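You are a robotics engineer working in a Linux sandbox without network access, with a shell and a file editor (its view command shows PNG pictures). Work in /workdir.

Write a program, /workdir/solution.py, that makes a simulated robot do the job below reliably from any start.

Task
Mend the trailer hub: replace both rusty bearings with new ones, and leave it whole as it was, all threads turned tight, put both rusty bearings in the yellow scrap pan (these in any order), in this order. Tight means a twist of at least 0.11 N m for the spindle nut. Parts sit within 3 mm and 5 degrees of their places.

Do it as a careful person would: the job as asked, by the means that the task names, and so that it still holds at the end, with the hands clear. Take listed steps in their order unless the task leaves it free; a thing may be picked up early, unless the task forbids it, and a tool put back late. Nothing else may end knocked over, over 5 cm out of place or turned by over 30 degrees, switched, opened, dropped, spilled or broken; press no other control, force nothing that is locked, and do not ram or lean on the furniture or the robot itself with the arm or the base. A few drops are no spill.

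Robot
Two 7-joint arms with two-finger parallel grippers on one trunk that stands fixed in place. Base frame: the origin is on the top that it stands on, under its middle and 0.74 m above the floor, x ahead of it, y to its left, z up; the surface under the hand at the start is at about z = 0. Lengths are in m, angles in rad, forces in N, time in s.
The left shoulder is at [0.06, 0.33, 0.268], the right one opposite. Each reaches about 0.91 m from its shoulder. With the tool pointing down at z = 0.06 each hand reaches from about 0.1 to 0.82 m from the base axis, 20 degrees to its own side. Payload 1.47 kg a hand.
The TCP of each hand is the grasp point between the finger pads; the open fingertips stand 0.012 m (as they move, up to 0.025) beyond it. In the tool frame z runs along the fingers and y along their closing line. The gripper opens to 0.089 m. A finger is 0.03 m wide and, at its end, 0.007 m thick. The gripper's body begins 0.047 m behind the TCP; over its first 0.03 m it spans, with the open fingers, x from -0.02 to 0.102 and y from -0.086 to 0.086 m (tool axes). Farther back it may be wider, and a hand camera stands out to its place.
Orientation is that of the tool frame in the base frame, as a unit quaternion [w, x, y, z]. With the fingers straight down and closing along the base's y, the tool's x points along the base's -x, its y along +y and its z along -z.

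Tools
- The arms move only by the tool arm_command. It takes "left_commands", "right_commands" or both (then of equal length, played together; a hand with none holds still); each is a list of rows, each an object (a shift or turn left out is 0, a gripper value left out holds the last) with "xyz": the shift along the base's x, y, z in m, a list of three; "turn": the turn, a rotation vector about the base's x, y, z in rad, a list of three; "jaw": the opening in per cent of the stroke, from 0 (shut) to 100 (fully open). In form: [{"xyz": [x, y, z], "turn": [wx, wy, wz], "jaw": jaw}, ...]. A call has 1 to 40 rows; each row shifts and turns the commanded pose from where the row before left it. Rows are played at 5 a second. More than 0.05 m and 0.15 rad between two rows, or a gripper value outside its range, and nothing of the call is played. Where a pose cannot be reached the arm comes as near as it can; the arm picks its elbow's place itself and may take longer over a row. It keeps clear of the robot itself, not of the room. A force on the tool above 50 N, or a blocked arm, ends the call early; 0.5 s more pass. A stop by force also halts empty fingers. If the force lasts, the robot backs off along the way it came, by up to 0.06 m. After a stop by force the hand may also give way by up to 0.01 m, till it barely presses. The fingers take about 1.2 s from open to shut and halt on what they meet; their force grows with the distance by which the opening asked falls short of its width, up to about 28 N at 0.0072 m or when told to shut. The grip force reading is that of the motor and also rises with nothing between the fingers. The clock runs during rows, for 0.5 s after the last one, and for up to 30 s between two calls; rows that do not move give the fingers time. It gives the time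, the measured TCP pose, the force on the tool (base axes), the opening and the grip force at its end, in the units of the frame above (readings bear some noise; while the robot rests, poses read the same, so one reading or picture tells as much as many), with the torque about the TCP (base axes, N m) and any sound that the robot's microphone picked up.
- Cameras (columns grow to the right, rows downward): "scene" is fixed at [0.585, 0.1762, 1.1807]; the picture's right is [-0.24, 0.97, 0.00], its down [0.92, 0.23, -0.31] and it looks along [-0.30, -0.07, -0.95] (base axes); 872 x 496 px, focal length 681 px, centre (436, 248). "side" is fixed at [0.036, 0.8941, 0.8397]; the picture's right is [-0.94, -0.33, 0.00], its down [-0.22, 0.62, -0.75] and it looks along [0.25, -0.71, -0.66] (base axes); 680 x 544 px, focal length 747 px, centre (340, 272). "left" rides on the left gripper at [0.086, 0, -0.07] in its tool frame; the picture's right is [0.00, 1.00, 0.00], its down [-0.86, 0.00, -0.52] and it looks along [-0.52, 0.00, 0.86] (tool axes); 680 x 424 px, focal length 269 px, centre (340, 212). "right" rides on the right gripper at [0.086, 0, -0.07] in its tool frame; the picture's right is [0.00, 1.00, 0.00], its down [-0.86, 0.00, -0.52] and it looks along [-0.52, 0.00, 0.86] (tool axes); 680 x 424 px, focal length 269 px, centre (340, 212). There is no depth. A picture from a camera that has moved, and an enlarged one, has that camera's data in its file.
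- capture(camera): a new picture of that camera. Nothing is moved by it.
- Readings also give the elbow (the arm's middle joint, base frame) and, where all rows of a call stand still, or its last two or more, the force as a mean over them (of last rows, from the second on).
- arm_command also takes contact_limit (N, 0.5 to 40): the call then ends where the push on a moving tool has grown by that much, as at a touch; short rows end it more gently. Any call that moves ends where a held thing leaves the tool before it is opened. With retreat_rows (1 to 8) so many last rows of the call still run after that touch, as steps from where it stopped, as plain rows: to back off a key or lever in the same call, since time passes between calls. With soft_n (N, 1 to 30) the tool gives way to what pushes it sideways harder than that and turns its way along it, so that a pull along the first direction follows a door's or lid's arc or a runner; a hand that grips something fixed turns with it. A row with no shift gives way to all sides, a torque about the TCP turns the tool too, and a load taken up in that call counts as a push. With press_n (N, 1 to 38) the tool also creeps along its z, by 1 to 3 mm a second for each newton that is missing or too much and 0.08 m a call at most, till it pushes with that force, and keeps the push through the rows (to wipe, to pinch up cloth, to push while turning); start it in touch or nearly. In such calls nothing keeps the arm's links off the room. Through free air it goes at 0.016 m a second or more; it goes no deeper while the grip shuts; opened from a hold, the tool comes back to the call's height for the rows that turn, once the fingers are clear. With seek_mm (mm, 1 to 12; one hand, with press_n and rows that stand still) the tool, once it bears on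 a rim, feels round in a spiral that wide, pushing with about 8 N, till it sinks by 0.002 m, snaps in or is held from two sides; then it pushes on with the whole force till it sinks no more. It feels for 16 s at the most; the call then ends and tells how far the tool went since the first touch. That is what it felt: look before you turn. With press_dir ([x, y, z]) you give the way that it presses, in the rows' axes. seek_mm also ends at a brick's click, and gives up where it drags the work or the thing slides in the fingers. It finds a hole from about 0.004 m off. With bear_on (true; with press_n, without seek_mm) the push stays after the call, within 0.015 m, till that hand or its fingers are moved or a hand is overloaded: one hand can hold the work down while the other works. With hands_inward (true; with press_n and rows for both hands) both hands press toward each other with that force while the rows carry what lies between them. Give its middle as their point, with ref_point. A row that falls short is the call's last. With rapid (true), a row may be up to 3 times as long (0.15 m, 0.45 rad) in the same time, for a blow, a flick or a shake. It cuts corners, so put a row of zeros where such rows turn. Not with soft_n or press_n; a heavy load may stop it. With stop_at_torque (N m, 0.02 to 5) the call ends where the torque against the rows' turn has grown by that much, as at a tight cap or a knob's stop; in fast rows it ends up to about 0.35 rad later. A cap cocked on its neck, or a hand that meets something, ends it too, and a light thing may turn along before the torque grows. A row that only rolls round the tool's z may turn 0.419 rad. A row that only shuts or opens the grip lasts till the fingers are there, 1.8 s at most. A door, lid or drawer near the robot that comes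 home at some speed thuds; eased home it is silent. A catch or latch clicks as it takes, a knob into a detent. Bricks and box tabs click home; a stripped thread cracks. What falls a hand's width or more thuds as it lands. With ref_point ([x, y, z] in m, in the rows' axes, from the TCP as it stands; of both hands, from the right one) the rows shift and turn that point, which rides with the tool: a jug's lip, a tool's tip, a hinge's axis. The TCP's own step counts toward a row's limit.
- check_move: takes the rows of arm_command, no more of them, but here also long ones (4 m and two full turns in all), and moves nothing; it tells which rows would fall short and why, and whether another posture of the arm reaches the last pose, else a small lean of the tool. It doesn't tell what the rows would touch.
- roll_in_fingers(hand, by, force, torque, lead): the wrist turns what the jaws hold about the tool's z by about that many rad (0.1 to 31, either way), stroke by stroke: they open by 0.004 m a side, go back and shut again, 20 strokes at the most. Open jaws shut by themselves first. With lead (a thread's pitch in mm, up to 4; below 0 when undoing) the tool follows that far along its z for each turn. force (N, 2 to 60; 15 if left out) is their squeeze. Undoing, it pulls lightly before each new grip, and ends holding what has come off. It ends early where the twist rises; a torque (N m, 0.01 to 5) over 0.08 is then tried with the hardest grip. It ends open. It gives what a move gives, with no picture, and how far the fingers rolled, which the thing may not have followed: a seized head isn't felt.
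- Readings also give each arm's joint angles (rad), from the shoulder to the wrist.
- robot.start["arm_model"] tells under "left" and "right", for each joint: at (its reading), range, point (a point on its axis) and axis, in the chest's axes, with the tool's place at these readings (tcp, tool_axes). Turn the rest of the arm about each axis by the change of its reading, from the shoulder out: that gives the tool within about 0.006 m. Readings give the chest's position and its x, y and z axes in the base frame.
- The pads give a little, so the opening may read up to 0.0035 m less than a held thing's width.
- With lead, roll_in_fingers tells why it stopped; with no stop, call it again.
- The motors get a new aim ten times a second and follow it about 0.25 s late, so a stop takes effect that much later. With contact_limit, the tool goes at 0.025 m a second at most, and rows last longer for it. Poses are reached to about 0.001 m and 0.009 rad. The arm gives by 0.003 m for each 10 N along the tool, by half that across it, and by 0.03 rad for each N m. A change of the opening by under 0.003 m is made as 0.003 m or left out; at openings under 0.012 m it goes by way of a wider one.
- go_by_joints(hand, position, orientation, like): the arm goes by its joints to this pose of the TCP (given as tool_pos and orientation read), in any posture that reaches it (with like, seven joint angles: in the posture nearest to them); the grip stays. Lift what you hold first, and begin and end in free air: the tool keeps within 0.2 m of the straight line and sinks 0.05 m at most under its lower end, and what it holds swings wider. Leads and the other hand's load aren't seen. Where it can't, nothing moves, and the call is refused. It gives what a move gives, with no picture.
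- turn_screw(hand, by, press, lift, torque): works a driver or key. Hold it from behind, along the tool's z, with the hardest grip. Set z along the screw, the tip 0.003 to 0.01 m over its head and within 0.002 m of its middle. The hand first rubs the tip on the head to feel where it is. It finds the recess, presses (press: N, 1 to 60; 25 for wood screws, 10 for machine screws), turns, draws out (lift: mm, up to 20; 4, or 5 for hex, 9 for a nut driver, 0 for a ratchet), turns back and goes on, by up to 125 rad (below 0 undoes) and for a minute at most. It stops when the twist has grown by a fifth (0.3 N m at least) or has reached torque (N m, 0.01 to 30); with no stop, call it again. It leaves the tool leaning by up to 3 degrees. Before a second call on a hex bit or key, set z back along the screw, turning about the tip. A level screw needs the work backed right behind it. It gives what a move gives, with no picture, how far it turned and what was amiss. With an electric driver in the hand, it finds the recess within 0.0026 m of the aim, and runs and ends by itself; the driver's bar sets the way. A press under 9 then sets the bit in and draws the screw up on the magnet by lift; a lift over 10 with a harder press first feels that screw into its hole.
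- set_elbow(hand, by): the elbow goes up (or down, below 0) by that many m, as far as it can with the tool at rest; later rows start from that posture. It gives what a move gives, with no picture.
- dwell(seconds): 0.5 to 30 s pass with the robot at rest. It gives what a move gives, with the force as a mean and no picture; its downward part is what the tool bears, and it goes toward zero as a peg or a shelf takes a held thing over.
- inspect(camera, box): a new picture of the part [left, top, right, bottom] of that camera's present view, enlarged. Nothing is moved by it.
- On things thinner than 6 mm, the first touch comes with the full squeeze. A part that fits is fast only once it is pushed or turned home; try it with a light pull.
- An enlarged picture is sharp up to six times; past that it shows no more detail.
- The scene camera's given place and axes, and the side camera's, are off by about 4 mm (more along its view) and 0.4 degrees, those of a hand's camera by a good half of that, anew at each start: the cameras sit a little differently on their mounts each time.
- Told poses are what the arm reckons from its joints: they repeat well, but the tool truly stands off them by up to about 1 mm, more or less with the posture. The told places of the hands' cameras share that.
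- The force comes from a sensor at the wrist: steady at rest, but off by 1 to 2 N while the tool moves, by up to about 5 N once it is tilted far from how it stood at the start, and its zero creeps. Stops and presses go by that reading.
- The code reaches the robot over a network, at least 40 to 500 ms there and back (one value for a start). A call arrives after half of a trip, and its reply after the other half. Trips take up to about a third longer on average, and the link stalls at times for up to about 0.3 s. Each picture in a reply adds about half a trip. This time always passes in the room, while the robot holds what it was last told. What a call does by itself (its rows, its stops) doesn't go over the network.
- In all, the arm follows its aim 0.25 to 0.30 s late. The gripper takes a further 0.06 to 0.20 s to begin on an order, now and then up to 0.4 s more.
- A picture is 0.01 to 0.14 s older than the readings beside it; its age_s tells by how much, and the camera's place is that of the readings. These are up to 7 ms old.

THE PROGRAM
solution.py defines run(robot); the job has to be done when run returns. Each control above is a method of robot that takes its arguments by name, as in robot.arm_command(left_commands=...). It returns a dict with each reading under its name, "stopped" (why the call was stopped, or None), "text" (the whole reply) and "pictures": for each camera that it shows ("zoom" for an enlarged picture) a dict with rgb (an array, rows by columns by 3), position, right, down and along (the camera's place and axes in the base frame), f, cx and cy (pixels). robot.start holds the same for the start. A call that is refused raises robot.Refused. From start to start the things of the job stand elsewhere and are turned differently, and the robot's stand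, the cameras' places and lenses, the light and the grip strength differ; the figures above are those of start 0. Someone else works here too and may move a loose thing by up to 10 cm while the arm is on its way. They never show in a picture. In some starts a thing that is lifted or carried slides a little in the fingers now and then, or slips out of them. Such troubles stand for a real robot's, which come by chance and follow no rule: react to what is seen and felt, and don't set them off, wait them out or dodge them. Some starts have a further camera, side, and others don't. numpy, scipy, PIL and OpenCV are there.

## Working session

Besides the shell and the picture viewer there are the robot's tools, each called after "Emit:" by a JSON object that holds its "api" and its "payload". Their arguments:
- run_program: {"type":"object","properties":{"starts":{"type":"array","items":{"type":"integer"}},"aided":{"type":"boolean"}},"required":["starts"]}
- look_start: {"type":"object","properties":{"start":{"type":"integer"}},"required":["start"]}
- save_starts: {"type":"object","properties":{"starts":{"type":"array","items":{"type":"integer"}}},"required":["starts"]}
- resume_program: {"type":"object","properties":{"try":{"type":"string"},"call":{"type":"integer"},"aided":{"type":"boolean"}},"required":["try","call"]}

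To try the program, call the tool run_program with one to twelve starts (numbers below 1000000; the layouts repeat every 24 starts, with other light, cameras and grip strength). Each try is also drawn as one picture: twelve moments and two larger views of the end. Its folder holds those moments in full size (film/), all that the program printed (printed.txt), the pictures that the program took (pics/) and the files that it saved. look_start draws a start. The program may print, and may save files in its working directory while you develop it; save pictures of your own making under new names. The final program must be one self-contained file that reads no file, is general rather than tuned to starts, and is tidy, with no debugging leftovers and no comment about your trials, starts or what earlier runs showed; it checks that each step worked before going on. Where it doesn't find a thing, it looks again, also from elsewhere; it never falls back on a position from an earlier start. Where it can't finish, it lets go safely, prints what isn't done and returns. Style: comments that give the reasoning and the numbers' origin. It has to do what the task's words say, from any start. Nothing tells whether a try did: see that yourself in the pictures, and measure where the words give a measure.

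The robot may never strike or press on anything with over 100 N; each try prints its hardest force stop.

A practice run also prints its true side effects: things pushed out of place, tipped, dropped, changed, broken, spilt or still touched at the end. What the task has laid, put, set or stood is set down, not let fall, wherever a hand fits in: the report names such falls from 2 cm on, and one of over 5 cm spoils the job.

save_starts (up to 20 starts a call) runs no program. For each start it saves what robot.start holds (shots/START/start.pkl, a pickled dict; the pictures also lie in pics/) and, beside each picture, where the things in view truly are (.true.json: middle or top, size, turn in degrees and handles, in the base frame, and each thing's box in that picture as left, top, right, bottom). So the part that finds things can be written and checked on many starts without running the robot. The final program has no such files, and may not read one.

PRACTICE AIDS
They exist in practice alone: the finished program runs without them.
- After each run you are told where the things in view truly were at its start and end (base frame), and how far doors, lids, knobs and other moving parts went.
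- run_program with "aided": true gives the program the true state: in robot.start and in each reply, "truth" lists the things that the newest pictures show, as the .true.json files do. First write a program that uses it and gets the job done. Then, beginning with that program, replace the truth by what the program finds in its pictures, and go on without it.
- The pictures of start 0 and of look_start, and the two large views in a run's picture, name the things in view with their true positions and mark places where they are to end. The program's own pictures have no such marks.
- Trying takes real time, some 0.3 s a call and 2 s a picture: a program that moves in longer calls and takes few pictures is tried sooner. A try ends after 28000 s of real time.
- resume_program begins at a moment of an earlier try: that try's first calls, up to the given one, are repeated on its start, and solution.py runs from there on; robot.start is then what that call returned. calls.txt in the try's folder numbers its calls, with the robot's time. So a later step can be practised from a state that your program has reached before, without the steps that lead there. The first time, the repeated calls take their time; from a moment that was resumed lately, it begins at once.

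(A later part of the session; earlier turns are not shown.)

```bash
cd /workdir; for f in $(grep -l "does not go down" runs/04*/trace.txt runs/039*/trace.txt); do echo "== $f"; n=$(grep -n "TROUBLE.*does not go down" $f | head -1 | cut -d: -f1); sed -n "$((n-16)),$((n-1))p" $f | cut -c1-150; done | head -120
```

```text
== runs/040_start112/trace.txt
    t964/1415 l n15 d[  0.    0.  -28.8] w0.00  [4] -> [237.2 250.  144.7] hd2.89 F[ 0.9  0.2 -1. ] T-0.01 w30.7 j[ 0.2 -1.1  0.3  3.   0.3  1.2 -0. ]
    t965/1419 l n4 d[ 0.  0. -1.] w0.00   -> [237.2 250.  143.7] hd2.89 F[ 0.6 -0.1 -1.1] T-0.01 w30.7 j[ 0.2 -1.1  0.3  3.   0.3  1.2 -0. ] 
    t967/1423 l n13 d[  0.    0.  -24.9] w0.00  [4] -> [237.2 249.9 142.9] hd2.89 F[ 0.8  0.  -1.1] T-0.01 w30.7 j[ 0.2 -1.1  0.3  3.   0.3  1.2 -0. ]
    t968/1427 l n4 d[ 0.  0. -1.] w0.00   -> [237.3 250.  141.6] hd2.89 F[ 0.8  0.2 -1. ] T-0.01 w30.7 j[ 0.2 -1.1  0.3  3.   0.3  1.2 -0. ] 
    t970/1430 l n12 d[  0.    0.  -22.8] w0.00  [4] -> [237.2 250.1 138.6] hd2.89 F[ 0.8  0.2 -1.1] T0.0 w30.7 j[ 0.2 -1.1  0.3  3.   0.3  1.2 -0. ] [
    t972/1434 l n4 d[ 0.  0. -1.] w0.00   -> [237.2 250.1 137.3] hd2.89 F[ 0.7  0.1 -0.8] T0.0 w30.7 j[ 0.2 -1.1  0.3  3.   0.3  1.1 -0. ] 
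    t973/1437 l n10 d[  0.    0.  -18.5] w0.00  [4] -> [237.4 250.1 135.4] hd2.89 F[ 0.7  0.2 -0.9] T0.0 w30.7 j[ 0.2 -1.1  0.3  3.   0.3  1.1 -0. ] [
    t975/1441 l n4 d[ 0.  0. -1.] w0.00   -> [237.3 250.2 135. ] hd2.89 F[ 0.8  0.2 -0.6] T0.0 w30.7 j[ 0.2 -1.   0.3  3.   0.3  1.1 -0. ] 
    t976/1444 l n9 d[  0.    0.  -16.2] w0.00  [4] -> [237.4 249.9 134.6] hd2.89 F[ 0.6  0.1 -0.7] T-0.01 w30.7 j[ 0.2 -1.   0.3  3.   0.3  1.1 -0. ] 
    t978/1448 l n4 d[ 0.  0. -1.] w0.00   -> [237.5 250.  133.4] hd2.89 F[ 0.7 -0.1 -0.7] T0.0 w30.7 j[ 0.2 -1.   0.3  3.1  0.3  1.1 -0. ] 
    t980/1452 l n8 d[  0.    0.  -14.6] w0.00  [4] -> [237.3 250.  131.3] hd2.89 F[ 0.8  0.2 -0.8] T-0.01 w30.7 j[ 0.2 -1.   0.3  3.1  0.3  1.1 -0. ] 
    t982/1457 l n4 d[ 0.  0. -1.] w0.00   -> [237.2 249.9 130.1] hd2.89 F[ 0.7  0.  -0.9] T0.0 w30.7 j[ 0.2 -1.   0.3  3.1  0.3  1.1 -0. ] 
    t983/1460 l n6 d[  0.    0.  -11.3] w0.00  [4] -> [237. 250. 127.] hd2.89 F[ 0.6  0.1 -1. ] T0.0 w30.7 j[ 0.2 -1.   0.3  3.1  0.3  1.1 -0. ] ["sto
    t985/1463 l n4 d[ 0.  0. -1.] w0.00   -> [237.2 250.  125.8] hd2.89 F[ 0.8 -0.1 -0.9] T-0.01 w30.7 j[ 0.2 -1.   0.3  3.1  0.3  1.1 -0. ] 
SANK spacer True 3.0
    t990/1472 l n19 d[ 0.  0. 75.] w0.00  [10] -> [237.2 249.6 200.2] hd2.89 F[ 0.8  0.  -1.2] T-0.01 w30.7 j[ 0.1 -1.1  0.2  2.9  0.2  1.4 -0. ] 
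== runs/041_start125/trace.txt
    t1086/1372 l n23 d[  0.    0.  -44.4] w0.00  [4] -> [240.  250.1 157.2] hd2.87 F[ 1.7 -0.3 -1.1] T0.0 w39.5 j[ 0.5 -1.  -0.1  3.  -0.   1.2  0.2] 
    t1088/1377 l n4 d[ 0.  0. -1.] w0.00   -> [240.1 250.1 157.1] hd2.87 F[ 0.3 -0.3 -0.9] T0.0 w39.5 j[ 0.5 -1.  -0.1  3.  -0.   1.2  0.2] 
    t1088/1380 l n5 d[ 0.   0.  -8.1] w0.00  [4] -> [240.1 250.1 157. ] hd2.87 F[ 0.  -0.2  0.1] T0.0 w39.5 j[ 0.5 -1.  -0.1  3.  -0.   1.2  0.2] ["st
    t1090/1386 l n4 d[ 0.  0. -1.] w0.00   -> [240.1 250.1 157. ] hd2.87 F[-0.9  0.4  2. ] T0.0 w39.5 j[ 0.5 -1.  -0.1  3.  -0.   1.2  0.2] 
    t1092/1392 l n4 d[ 0.  0. -1.] w0.00   -> [240.1 250.1 156.9] hd2.87 F[-1.9  1.   4.2] T0.0 w39.5 j[ 0.5 -1.  -0.1  3.  -0.   1.2  0.2] 
    t1093/1398 l n4 d[-0.3  0.2  0. ] w0.00   -> [240.2 250.1 156.9] hd2.87 F[-1.8  1.   4.4] T0.0 w39.5 j[ 0.5 -1.  -0.1  3.  -0.   1.2  0.2] 
    t1094/1404 l n4 d[-0.3  0.2  0. ] w0.00   -> [240.1 250.2 156.7] hd2.87 F[1.3 0.2 3. ] T0.0 w39.5 j[ 0.5 -1.  -0.1  3.  -0.   1.2  0.2] 
    t1096/1409 l n4 d[0.2 0.  0. ] w0.00   -> [240.1 250.2 156.6] hd2.87 F[1.  0.7 2.7] T0.0 w39.5 j[ 0.5 -1.  -0.1  3.  -0.   1.2  0.2] 
    t1097/1413 l n4 d[0.2 0.1 0. ] w0.00   -> [240.1 250.2 156.5] hd2.87 F[-0.4  0.1  2.3] T0.01 w39.5 j[ 0.5 -1.  -0.1  3.  -0.   1.2  0.2] 
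    t1099/1417 l n4 d[ 0.  0. -1.] w0.00   -> [240.2 250.2 156.4] hd2.87 F[-1.8  0.5  4.4] T0.0 w39.5 j[ 0.5 -1.  -0.1  3.  -0.   1.2  0.2] 
    t1100/1421 l n4 d[-0.3  0.1  0. ] w0.00   -> [240.  250.1 156.1] hd2.87 F[1.5 0.6 2.8] T0.0 w39.5 j[ 0.5 -1.  -0.1  3.  -0.   1.2  0.2] 
    t1102/1425 l n4 d[0.2 0.1 0. ] w0.00   -> [240.  250.1 156. ] hd2.87 F[1.3 0.4 2.5] T0.0 w39.5 j[ 0.5 -1.  -0.1  3.  -0.   1.2  0.2] 
    t1103/1429 l n4 d[0.2 0.1 0. ] w0.00   -> [240.1 250.1 155.9] hd2.87 F[-1.8  0.9  4.4] T0.01 w39.5 j[ 0.5 -1.  -0.1  3.  -0.   1.2  0.2] 
    t1105/1433 l n4 d[-0.3  0.1  0. ] w0.00   -> [240.1 250.1 155.8] hd2.87 F[-1.4  1.   4.1] T0.0 w39.5 j[ 0.5 -1.  -0.1  3.  -0.   1.2  0.2] 
SANK new outer bearing True 2.8
    t1108/1439 l n11 d[ 0.   0.  41.2] w0.00  [10] -> [239.4 250.4 194.8] hd2.87 F[ 0.1 -0.2 -1.2] T0.0 w39.5 j[ 0.5 -1.1 -0.   2.9 -0.   1.3  0.2] 
== runs/041_start128/trace.txt
    t1140/1359 l n4 d[ 0.  0. -1.] w0.00   -> [240.2 249.8 158.1] hd2.62 F[-2.8  0.7  0.9] T0.02 w40.7 j[-0.  -1.1  0.5  3.   0.4  1.3 -0.5] 
    t1141/1363 l n4 d[-0.5  0.2  0. ] w0.00   -> [240.1 249.8 158. ] hd2.62 F[-0.8  0.2  2.2] T0.01 w40.7 j[-0.  -1.1  0.5  3.   0.4  1.3 -0.5] 
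    t1142/1367 l n4 d[-0.2  0.1  0. ] w0.00   -> [240.1 249.8 158. ] hd2.62 F[-0.6  0.1  2.1] T0.01 w40.7 j[-0.  -1.1  0.5  3.   0.4  1.3 -0.5] 
    t1144/1371 l n4 d[-0.2  0.1  0. ] w0.00   -> [240.1 249.8 158. ] hd2.62 F[-0.6  0.   2.3] T0.01 w40.7 j[-0.  -1.1  0.5  3.   0.4  1.3 -0.5] 
    t1145/1375 l n4 d[-0.2  0.   0. ] w0.00   -> [240.  249.8 158.1] hd2.62 F[ 3.3 -0.9 -0.6] T0.0 w40.7 j[-0.  -1.2  0.5  3.   0.4  1.3 -0.5] 
    t1146/1377 l n4 d[ 0.  0. -8.] w0.00  [4] -> [240.1 249.8 157.8] hd2.62 F[ 0.7 -0.7  0. ] T0.01 w40.7 j[-0.  -1.1  0.5  3.   0.4  1.3 -0.5] ["stop
    t1148/1380 l n4 d[ 0.  0. -1.] w0.00   -> [240.1 249.8 157.3] hd2.62 F[ 3.  -0.6  0.5] T0.0 w40.7 j[-0.  -1.2  0.5  3.   0.4  1.3 -0.5] 
    t1149/1384 l n4 d[ 0.4 -0.   0. ] w0.00   -> [240.2 249.9 157.3] hd2.62 F[ 0.8 -0.4  0. ] T0.01 w40.7 j[-0.  -1.1  0.5  3.   0.4  1.3 -0.5] 
    t1150/1388 l n4 d[ 0.  0. -1.] w0.00   -> [240.2 249.8 157.2] hd2.62 F[-0.4  0.3  2.2] T0.01 w40.7 j[-0.  -1.1  0.5  3.   0.4  1.3 -0.5] 
    t1152/1392 l n4 d[ 0.  0. -1.] w0.00   -> [240.2 249.8 157.1] hd2.62 F[-1.5  1.1  4.4] T0.02 w40.7 j[-0.  -1.1  0.5  3.   0.4  1.3 -0.5] 
    t1153/1397 l n4 d[-0.3  0.2  0. ] w0.00   -> [240.2 249.8 157.1] hd2.62 F[-1.5  0.8  4.2] T0.01 w40.7 j[-0.  -1.1  0.5  3.   0.4  1.3 -0.5] 
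    t1155/1402 l n4 d[-0.3  0.2  0. ] w0.00   -> [240.  249.6 156.9] hd2.62 F[1.5 0.4 2.7] T0.01 w40.7 j[-0.  -1.1  0.5  3.   0.4  1.3 -0.5] 
    t1156/1406 l n4 d[0.2 0.1 0. ] w0.00   -> [239.9 249.6 156.8] hd2.62 F[1.7 0.2 2.7] T0.01 w40.7 j[-0.  -1.1  0.5  3.   0.4  1.3 -0.5] 
    t1158/1411 l n4 d[0.2 0.1 0. ] w0.00   -> [240.1 249.8 156.7] hd2.62 F[-1.8 -1.7  3.8] T0.02 w40.7 j[-0.  -1.1  0.5  3.   0.4  1.3 -0.5] 
SANK new outer bearing True 2.6
    t1160/1415 l n11 d[ 0.   0.  41.4] w0.00  [10] -> [239.5 250.6 196.3] hd2.62 F[ 0.5 -0.4 -1.4] T0.0 w40.7 j[-0.1 -1.2  0.4  2.9  0.4  1.4 -0.5] 
== runs/041_start130/trace.txt
      TRUTH new blue bearing (0.242, 0.249, 0.179) -154.0 0
    t1089/1366 l n4 d[ -0.4   0.8 -11.2] w0.00  [8] -> [240.3 250.3 193. ] hd2.62 F[ 0.4 -1.2 -0.8] T0.0 w40.7 j[ 0.1 -1.1  0.3  2.9  0.2  1.3 -0.3] 
    t1090/1367 l n3 d[0 0 0] w0.00   -> [240.3 250.3 192.7] hd2.62 F[ 0.4 -1.3 -0.8] T0.0 w40.7 j[ 0.1 -1.1  0.3  2.9  0.2  1.3 -0.3] 
    t1095/1373 l n22 d[  0.    0.  -43.9] w0.00  [4] -> [239.7 250.4 157.9] hd2.62 F[ 0.2 -1.2 -0.6] T0.0 w40.7 j[ 0.1 -1.1  0.3  3.   0.3  1.2 -0.3] 
    t1097/1377 l n4 d[ 0.  0. -1.] w0.00   -> [239.8 250.4 157.8] hd2.62 F[-3.  -0.6  0.9] T0.0 w40.7 j[ 0.1 -1.1  0.3  3.   0.3  1.2 -0.3] 
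    t1098/1381 l n4 d[-0.5  0.1  0. ] w0.00   -> [239.7 250.4 157.6] hd2.62 F[ 0.3 -1.3 -0.4] T0.0 w40.7 j[ 0.1 -1.1  0.3  3.   0.3  1.2 -0.3] 
    t1100/1384 l n5 d[ 0.   0.  -8.8] w0.00  [4] -> [239.8 250.4 157.4] hd2.62 F[ 0.3 -1.3  0.1] T0.0 w40.7 j[ 0.1 -1.1  0.3  3.   0.3  1.2 -0.3] ["st
    t1101/1388 l n4 d[ 0.  0. -1.] w0.00   -> [239.8 250.3 157.3] hd2.62 F[-0.5 -0.8  2.6] T0.01 w40.7 j[ 0.1 -1.1  0.3  3.   0.3  1.2 -0.3] 
    t1103/1393 l n4 d[ 0.  0. -1.] w0.00   -> [239.8 250.3 157.2] hd2.62 F[-1.9 -0.3  4.9] T0.01 w40.7 j[ 0.1 -1.1  0.3  3.   0.3  1.2 -0.3] 
    t1105/1397 l n4 d[-0.3  0.2  0. ] w0.00   -> [239.8 250.3 157.2] hd2.62 F[-1.9 -0.6  4.7] T0.01 w40.7 j[ 0.1 -1.1  0.3  3.   0.3  1.2 -0.3] 
    t1106/1401 l n4 d[-0.3  0.1  0. ] w0.00   -> [239.8 250.2 157.1] hd2.62 F[-1.7 -0.7  4.4] T0.01 w40.7 j[ 0.1 -1.1  0.3  3.   0.3  1.2 -0.3] 
    t1108/1406 l n4 d[-0.3  0.1  0. ] w0.00   -> [239.7 250.3 157.1] hd2.62 F[ 3.  -1.8  1.6] T0.0 w40.7 j[ 0.1 -1.1  0.3  3.   0.3  1.2 -0.3] 
    t1110/1410 l n4 d[ 0.4 -0.1  0. ] w0.00   -> [239.7 250.3 157.1] hd2.62 F[ 3.1 -1.9  1.6] T0.0 w40.7 j[ 0.1 -1.1  0.3  3.   0.3  1.2 -0.3] 
    t1111/1414 l n4 d[ 0.  0. -1.] w0.00   -> [239.8 250.3 156.9] hd2.62 F[-0.6 -0.4  5.2] T0.02 w40.7 j[ 0.1 -1.1  0.3  3.   0.3  1.2 -0.3] 
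SANK new outer bearing True 4.1
    t1114/1418 l n10 d[ 0.   0.  39.9] w0.00  [10] -> [239.3 250.4 194.7] hd2.62 F[ 0.4 -1.  -0.7] T-0.01 w40.7 j[ 0.1 -1.1  0.2  2.9  0.2  1.3 -0.3] 
== runs/039_start105/trace.txt
    t1186/1578 l n10 d[  0.    0.  -18.5] w0.00  [4] -> [239.4 299.3 178.1] hd2.89 F[0.1 0.3 0. ] T0.01 w36.1 j[ 0.6 -1.2 -0.4  3.  -0.4  1.4  0.3] ["
    t1188/1581 l n4 d[ 0.  0. -1.] w0.00   -> [239.4 299.5 177.6] hd2.89 F[0.1 1.  2. ] T0.0 w36.1 j[ 0.6 -1.2 -0.4  3.  -0.4  1.4  0.3] 
    t1189/1585 l n4 d[ 0.  0. -1.] w0.00   -> [239.4 299.5 177.6] hd2.89 F[-0.5  0.5  3.2] T0.0 w36.1 j[ 0.6 -1.2 -0.4  3.  -0.4  1.4  0.3] 
    t1191/1588 l n4 d[ 0.  0. -1.] w0.00   -> [239.1 299.5 175.2] hd2.89 F[-1.3  0.4  0. ] T0.01 w36.1 j[ 0.6 -1.2 -0.4  3.  -0.4  1.4  0.3] 
    t1192/1592 l n4 d[-0.2  0.1  0. ] w0.00   -> [239.2 299.6 175.4] hd2.89 F[-1.8  1.2 -0.3] T0.01 w36.1 j[ 0.6 -1.2 -0.4  3.  -0.4  1.4  0.3] 
    t1194/1596 l n4 d[-0.3  0.2  0. ] w0.00   -> [239.2 299.6 175.4] hd2.89 F[-1.9  1.1 -0.3] T0.01 w36.1 j[ 0.6 -1.2 -0.4  3.  -0.4  1.4  0.3] 
    t1195/1599 l n4 d[-0.3  0.2  0. ] w0.00   -> [239.2 299.6 175.4] hd2.89 F[-0.1  0.   0.2] T0.01 w36.1 j[ 0.6 -1.2 -0.4  3.  -0.4  1.4  0.3] 
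    t1196/1602 l n8 d[  0.    0.  -15.4] w0.00  [4] -> [238.8 299.7 173. ] hd2.89 F[0.1 0.  0.9] T0.01 w36.1 j[ 0.6 -1.2 -0.4  3.  -0.4  1.4  0.3] ["s
    t1198/1606 l n4 d[ 0.  0. -1.] w0.00   -> [238.8 299.7 173. ] hd2.89 F[-1.   0.   3.1] T0.0 w36.1 j[ 0.6 -1.2 -0.4  3.  -0.4  1.4  0.3] 
    t1200/1609 l n4 d[ 0.  0. -1.] w0.00   -> [238.8 299.8 172.9] hd2.89 F[-2.   0.   5.3] T0.0 w36.1 j[ 0.6 -1.2 -0.4  3.  -0.4  1.4  0.3] 
    t1201/1612 l n4 d[-0.3  0.   0. ] w0.00   -> [238.8 299.8 172.8] hd2.89 F[-2.2  0.1  5.3] T0.0 w36.1 j[ 0.6 -1.2 -0.4  3.  -0.4  1.4  0.3] 
    t1203/1616 l n4 d[-0.4  0.   0. ] w0.00   -> [238.7 299.8 172.6] hd2.89 F[0.8 0.3 4.1] T0.0 w36.1 j[ 0.6 -1.2 -0.4  3.  -0.4  1.4  0.3] 
    t1204/1619 l n4 d[ 0.  0. -1.] w0.00   -> [238.6 299.8 172.6] hd2.89 F[1.  0.3 3.9] T0.01 w36.1 j[ 0.6 -1.2 -0.4  3.  -0.4  1.4  0.3] 
    t1206/1623 l n4 d[ 0.  0. -1.] w0.00   -> [238.5 299.8 172.2] hd2.89 F[-0.2  0.2  6.4] T0.0 w36.1 j[ 0.6 -1.2 -0.4  3.  -0.4  1.4  0.3] 
SANK washer True 8.2
    t1207/1626 l n5 d[ 0.   0.  17.8] w0.00  [10] -> [238.1 299.5 187.4] hd2.89 F[0.1 0.  0.3] T0.01 w36.1 j[ 0.6 -1.2 -0.4  2.9 -0.3  1.4  0.3] 
```

```bash
cd /workdir; grep -h "out of reach" runs/03[5-9]*/trace.txt runs/04*/trace.txt | sed 's/.*\] \[/[/' | cut -c1-260 | sort | uniq -c | sort -rn | head -8; echo; grep -h "   check" runs/04*/trace.txt runs/039*/trace.txt | sed 's/.*would fall short: //; s/[0-9]\+\(\.[0-9]\+\)\?/N/g' | cut -c1-200 | sort | uniq -c | sort -rn | head -12; echo; grep -c "short: row 1 (" runs/0[34]*/trace.txt | grep -v ":0"; cat dev/p5_search.py
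```

```text
      5 ['left hand out of reach, approached as far as the arm can: row 27 (row 27: joint 5, 6 at its end (1 is at the shoulder); short by 0.02 m and 0.087 rad)']
      3 ['left hand out of reach, approached as far as the arm can: row 26 (row 26: joint 5, 6 at its end (1 is at the shoulder); short by 0.021 m and 0.087 rad']
      2 ['left hand out of reach, approached as far as the arm can: row 7 (row 7: joint 3, 5 at its end (1 is at the shoulder); short by 0.008 m and 0.122 rad)']
      1 ['right hand out of reach, approached as far as the arm can: row 31 (row 31: joint 6, 7 at its end (1 is at the shoulder); short by 0.019 m and 0.017 ra']
      1 ['left hand out of reach, approached as far as the arm can: row 7 (row 7: joint 3, 5, 6 at its end (1 is at the shoulder); short by 0.004 m and 0.07 rad']
      1 ['left hand out of reach, approached as far as the arm can: row 4 (row 4: joint 1 at its end (1 is at the shoulder); short by 0.006 m and 0.0 rad)']
      1 ['left hand out of reach, approached as far as the arm can: row 4 (row 4: joint 1 at its end (1 is at the shoulder); short by 0.003 m and 0.0 rad)']
      1 ['left hand out of reach, approached as far as the arm can: row 38 (row 38: joint 6, 7 at its end (1 is at the shoulder); short by 0.007 m and 0.017 rad']

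     94 row N (row N: the arm would meet the other arm; short by N m and N rad; another posture of the arm reaches the last pose)
     19 row N, N, N, N, N (row N: the arm would meet the other arm; short by N m and N rad; another posture of the arm reaches the last pose)
      9 row N, N, N, N (row N: the arm would meet the other arm; short by N m and N rad; another posture of the arm reaches the last pose)
      8 row N, N, N, N, N, N (row N: the arm would meet the other arm; short by N m and N rad; another posture of the arm reaches the last pose)
      4 row N, N, N (row N: the arm would meet the other arm; short by N m and N rad; another posture of the arm reaches the last pose)
      2 row N, N, N, N, N, N, N (row N: the arm would meet the robot's body; short by N m and N rad; another posture of the arm reaches the last pose)
      1 row N, N, N, N, N, N, N, N, N, N, N, N, N, N, N (row N: the arm would meet the robot's body; short by N m and N rad; another posture of the arm reaches the last pose)
      1 row N, N, N, N, N, N, N, N, N, N (row N: the arm would meet the robot's body; short by N m and N rad; another posture of the arm reaches the last pose)
      1 row N, N, N, N, N, N, N, N (row N: the arm would meet the robot's body; short by N m and N rad; another posture of the arm reaches the last pose)
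      1 row N, N, N, N, N, N, N (row N: the arm would meet the other arm; short by N m and N rad; another posture of the arm reaches the last pose)
      1 row N, N, N, N, N, N (row N: the arm would meet the robot's body; short by N m and N rad; another posture of the arm reaches the last pose)

runs/032_start71/trace.txt:68
runs/041_start131/trace.txt:88


# ---------------------------------------------------------------- searching

def find_fixture(views, shape, paint, painted, reach, yaws):
    """Find a thing that stands flat on the table by its colour, then by its outline; None if it does not show.

    painted: points of it, in its own frame, that have the colour. reach: how far their middle may be from a patch's.
    """
    painted = thinned(painted, 200)
    middle, step = painted.mean(axis=0), reach / 12
    shifts = square_grid(reach, step)
    best, best_score = None, 0.25
    for view in views:
        for patch in view.patches(paint, middle[2], np.prod(np.ptp(painted[:, :2], axis=0)) / 6):
            tries = []
            for yaw in yaws:
                pose = level_pose(patch - turn(yaw * UP) @ middle, yaw)
                scores = scan(view, shape, pose, shifts, 0.7 * step)
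                tries.append((scores.max(), pose.moved(shifts[np.argmax(scores)])))
            for _, pose in sorted(tries, key=lambda t: -t[0])[:2]:
                pose = fit([view], shape, pose, [step, step, 0, 0, 0, yaws[1] - yaws[0]], windows=(step / MM, 3, 1.5))
                score = match([view], shape, pose, slack=1.5 * MM) * view.share_of(paint, pose.to_world(painted))
                if score > best_score and on_table(pose.p):
                    best, best_score = pose, score
    return best


class Relief:
    """The height of whatever stands on the table, in cells of 2 mm."""

    CELL, CORNER, SIZE = 2 * MM, np.array([-0.3, -1.0]), np.array([650, 1000])

    def __init__(self, bodies, margin=0.0):
        self.heights = np.zeros(self.SIZE, np.float32)
        for shape, pose in bodies:
            points = pose.to_world(shape.surface)
            np.maximum.at(self.heights, self.cells(points), points[:, 2].astype(np.float32))
        size = 2 * int(round(margin / self.CELL)) + 1
        self.heights = cv2.dilate(self.heights, cv2.getStructuringElement(cv2.MORPH_ELLIPSE, (size, size)))

    def cells(self, points):
        return tuple(np.clip(((points[:, :2] - self.CORNER) / self.CELL).astype(int), 0, self.SIZE - 1).T)

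    def under(self, points):
        return self.heights[self.cells(points)]

    def room(self, points):
        """How far the points are, in the level, from anything that stands."""
        return self.CELL * cv2.distanceTransform(np.uint8(self.heights == 0), cv2.DIST_L2, 5)[self.cells(points)]

    def gap(self, points):
        """How far the points could sink before the first of them touches."""
        return float((points[:, 2] - self.under(points)).min())


def attitudes(part):
    """The ways in which a part may have come to lie: flat, on an edge or on its side, and upside down if that shows."""
    tilts = (0, 0.4, 0.8, 1.2, np.pi / 2) + (() if part.reversible else (2.2, 2.7, np.pi))
    for tilt in tilts:
        headings = np.arange(0, 2 * np.pi, np.pi / 6) if 0 < tilt < np.pi else [0.0]
        spins = np.arange(0, part.period, np.pi / 12 if len(headings) == 1 else np.pi / 6) if part.period else [0.0]
        for heading_, spin in itertools.product(headings, spins):
            yield turn(heading_ * UP) @ turn([0, tilt, 0]) @ turn(spin * UP)


def sightings(view, part, middle, ground, others):
    """Where a picture of the table around a point may show a part, as (score, pose), the best first."""
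    spots = middle * [1, 1, 0] + square_grid(0.18, 2.5 * MM)
    spots[:, 2] = ground.under(spots)
    spots = spots[view.shows(spots) & on_table(spots)]
    if not len(spots):
        return []
    # Most of the table is bare, so only the spots with most edges around them are tried.
    spots = spots[np.argsort(-view.cornered(spots + part.shape.top * UP, part.shape.radius, others))[:1500]]
    tries = []
    for tile in np.unique(np.floor(spots[:, :2] / 0.12), axis=0):
        near = spots[np.all(np.floor(spots[:, :2] / 0.12) == tile, axis=1)]
        for R in attitudes(part):
            pose = Pose(near.mean(axis=0) - (part.shape.surface @ R[2]).min() * UP, R)
            scores = scan(view, part.shape, pose, near - near.mean(axis=0), max(1.2 * MM, part.shape.radius / 20))
            tries.append((scores.max(), pose.moved(near[np.argmax(scores)] - near.mean(axis=0))))
    found = []
    for _, pose in sorted(tries, key=lambda t: -t[0]):
        if len(found) < 8 and sum(np.linalg.norm(pose.p - other.p) < 0.02 for _, other in found) < 3:
            pose = fit([view], part.shape, pose, part.spread(3 * MM, 1 * MM, 0.2 if pose.tilt else 0.02),
                       windows=(2, 1.2, 0.7), axes=pose.R)
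            found.append((match([view], part.shape, pose, slack=0.5 * MM), pose))
    found.sort(key=lambda t: -t[0])
    return [(score, pose) for rank, (score, pose) in enumerate(found)
            if all(np.linalg.norm(pose.p - better.p) > 0.015 for _, better in found[:rank])]


def newcomers(before, after, known, radius):
    """Points where a thing of about a radius has appeared between two pictures of the fixed camera.

    Shadows come and go with the parts, so only a change of hue or a brightening counts.
    """
    change = np.subtract(*[np.log(cv2.blur(view.rgb, (3, 3)).astype(np.float32) + 20) for view in (after, before)])
    change -= np.median(change, axis=(0, 1))
    brighter = change.mean(axis=2)
    changed = (np.linalg.norm(change - brighter[..., None], axis=2) > 0.12) | (brighter > 0.3)
    changed = cv2.morphologyEx(np.uint8(changed & ~after.covered(known, 8)), cv2.MORPH_CLOSE, np.ones((5, 5)))
    _, _, stats, middles = cv2.connectedComponentsWithStats(changed)
    return [p for area, p in zip(stats[1:, 4], after.on_plane(middles[1:], 0.025))
            if on_table(p) and 0.1 < area / (np.pi * (radius * after.pixels_per_metre(p)) ** 2) < 4]


def loose_match(views, shape, pose, others):
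    """The match of an outline that may give a little in each view: the told poses are off by 1 mm, each its own way."""
    nearest = [fit([view], shape, pose, [1 * MM] * 3 + [0.01] * 3, others, (1.2, 0.8, 0.4)) for view in views]
    return min(match([view], shape, near, others, 0.4 * MM) for view, near in zip(views, nearest))


def support(shape, pose, others):
    """How far a shape is from resting on the table or on other bodies; below 0 it is sunk into them."""
    points = pose.to_world(thinned(shape.surface, 1500))
    return min([points[:, 2].min()] + [other.distance(place.to_local(points)).min() for other, place in others])


def closest_match(views, part, point, others):
    """The pose near a point in which a part best matches some close views, as (score, pose)."""
    step = max(2.5 * MM, part.shape.radius / 12)
    shifts = np.vstack([square_grid(10 * step, step) + z * UP for z in np.arange(-6, 7) * step])
    tries = []
    for R in attitudes(part):
        scores = sum(scan(view, part.shape, Pose(point, R), shifts, 0.6 * step) for view in views)
        tries.append((scores.max(), Pose(point + shifts[np.argmax(scores)], R)))
    found, tilts = [], []
    for rank, (_, pose) in enumerate(sorted(tries, key=lambda t: -t[0])):
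        # The best of every tilt is followed up too: a cap upside down looks much like one that stands.
        if rank < 6 or round(pose.tilt, 1) not in tilts:
            tilts.append(round(pose.tilt, 1))
            for windows in ((1.2 * step / MM, 2, 1.2), (1.2, 0.8)):
                pose = fit(views, part.shape, pose, part.spread(step, step, 0.2), others, windows, pose.R)
            # Heights are seen to some 2 mm. Beyond that, what floats or is sunk loses 0.06 of its score for each mm.
            doubt = 60 * max(abs(min(support(part.shape, pose, others), 6 * MM)) - 2 * MM, 0)
            found.append((loose_match(views, part.shape, pose, others) - doubt, pose))
    return max(found, key=lambda t: t[0])


def levelled(part, pose, ground):
    """A pose that is about flat on level ground, set exactly so; any other stays as it is."""
    end = np.sign(pose.axis[2])
    flat = Pose(pose.p, swing(pose.axis, end * UP) @ pose.R)
    outline = flat.to_world(part.shape.surface)
    under = ground.under(outline[outline[:, 2] < outline[:, 2].min() + 2.5 * MM])
    under = under[under < outline[:, 2].min() + 5 * MM]    # what is higher stands beside it
    if abs(pose.axis[2]) < np.cos(0.15) or not len(under) or np.ptp(under) > 0.5 * MM:
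        return pose
    return flat.raised(under.mean() - outline[:, 2].min())


def seating(view, part, stand, others):
    """How a part best matches on the spindle, by its height in its lead-in and its turn, as (score, pose)."""
    heights = np.arange(0, part.lead_in + 0.1 * MM, 0.5 * MM)[:, None] * UP
    tries = []
    for spin in np.linspace(-0.5, 0.5, 31) * part.period if part.period else [0.0]:
        pose = level_pose(stand.p + part.seat * UP, part.pose.yaw + spin)
        scores = scan(view, part.shape, pose.moved(heights[-1]), heights - heights[-1], 0.5 * MM, others)
        tries.append((scores.max(), pose.moved(heights[np.argmax(scores)])))
    pose = max(tries, key=lambda t: t[0])[1]
    # The stand may have slid a little, so the score is that of the outline pulled sideways onto the edges.
    near = fit([view], part.shape, pose, [0.5 * MM, 0.5 * MM, 0, 0, 0, 0], others, windows=(0.8, 0.4))
    return match([view], part.shape, near, others, 0.5 * MM), pose
```

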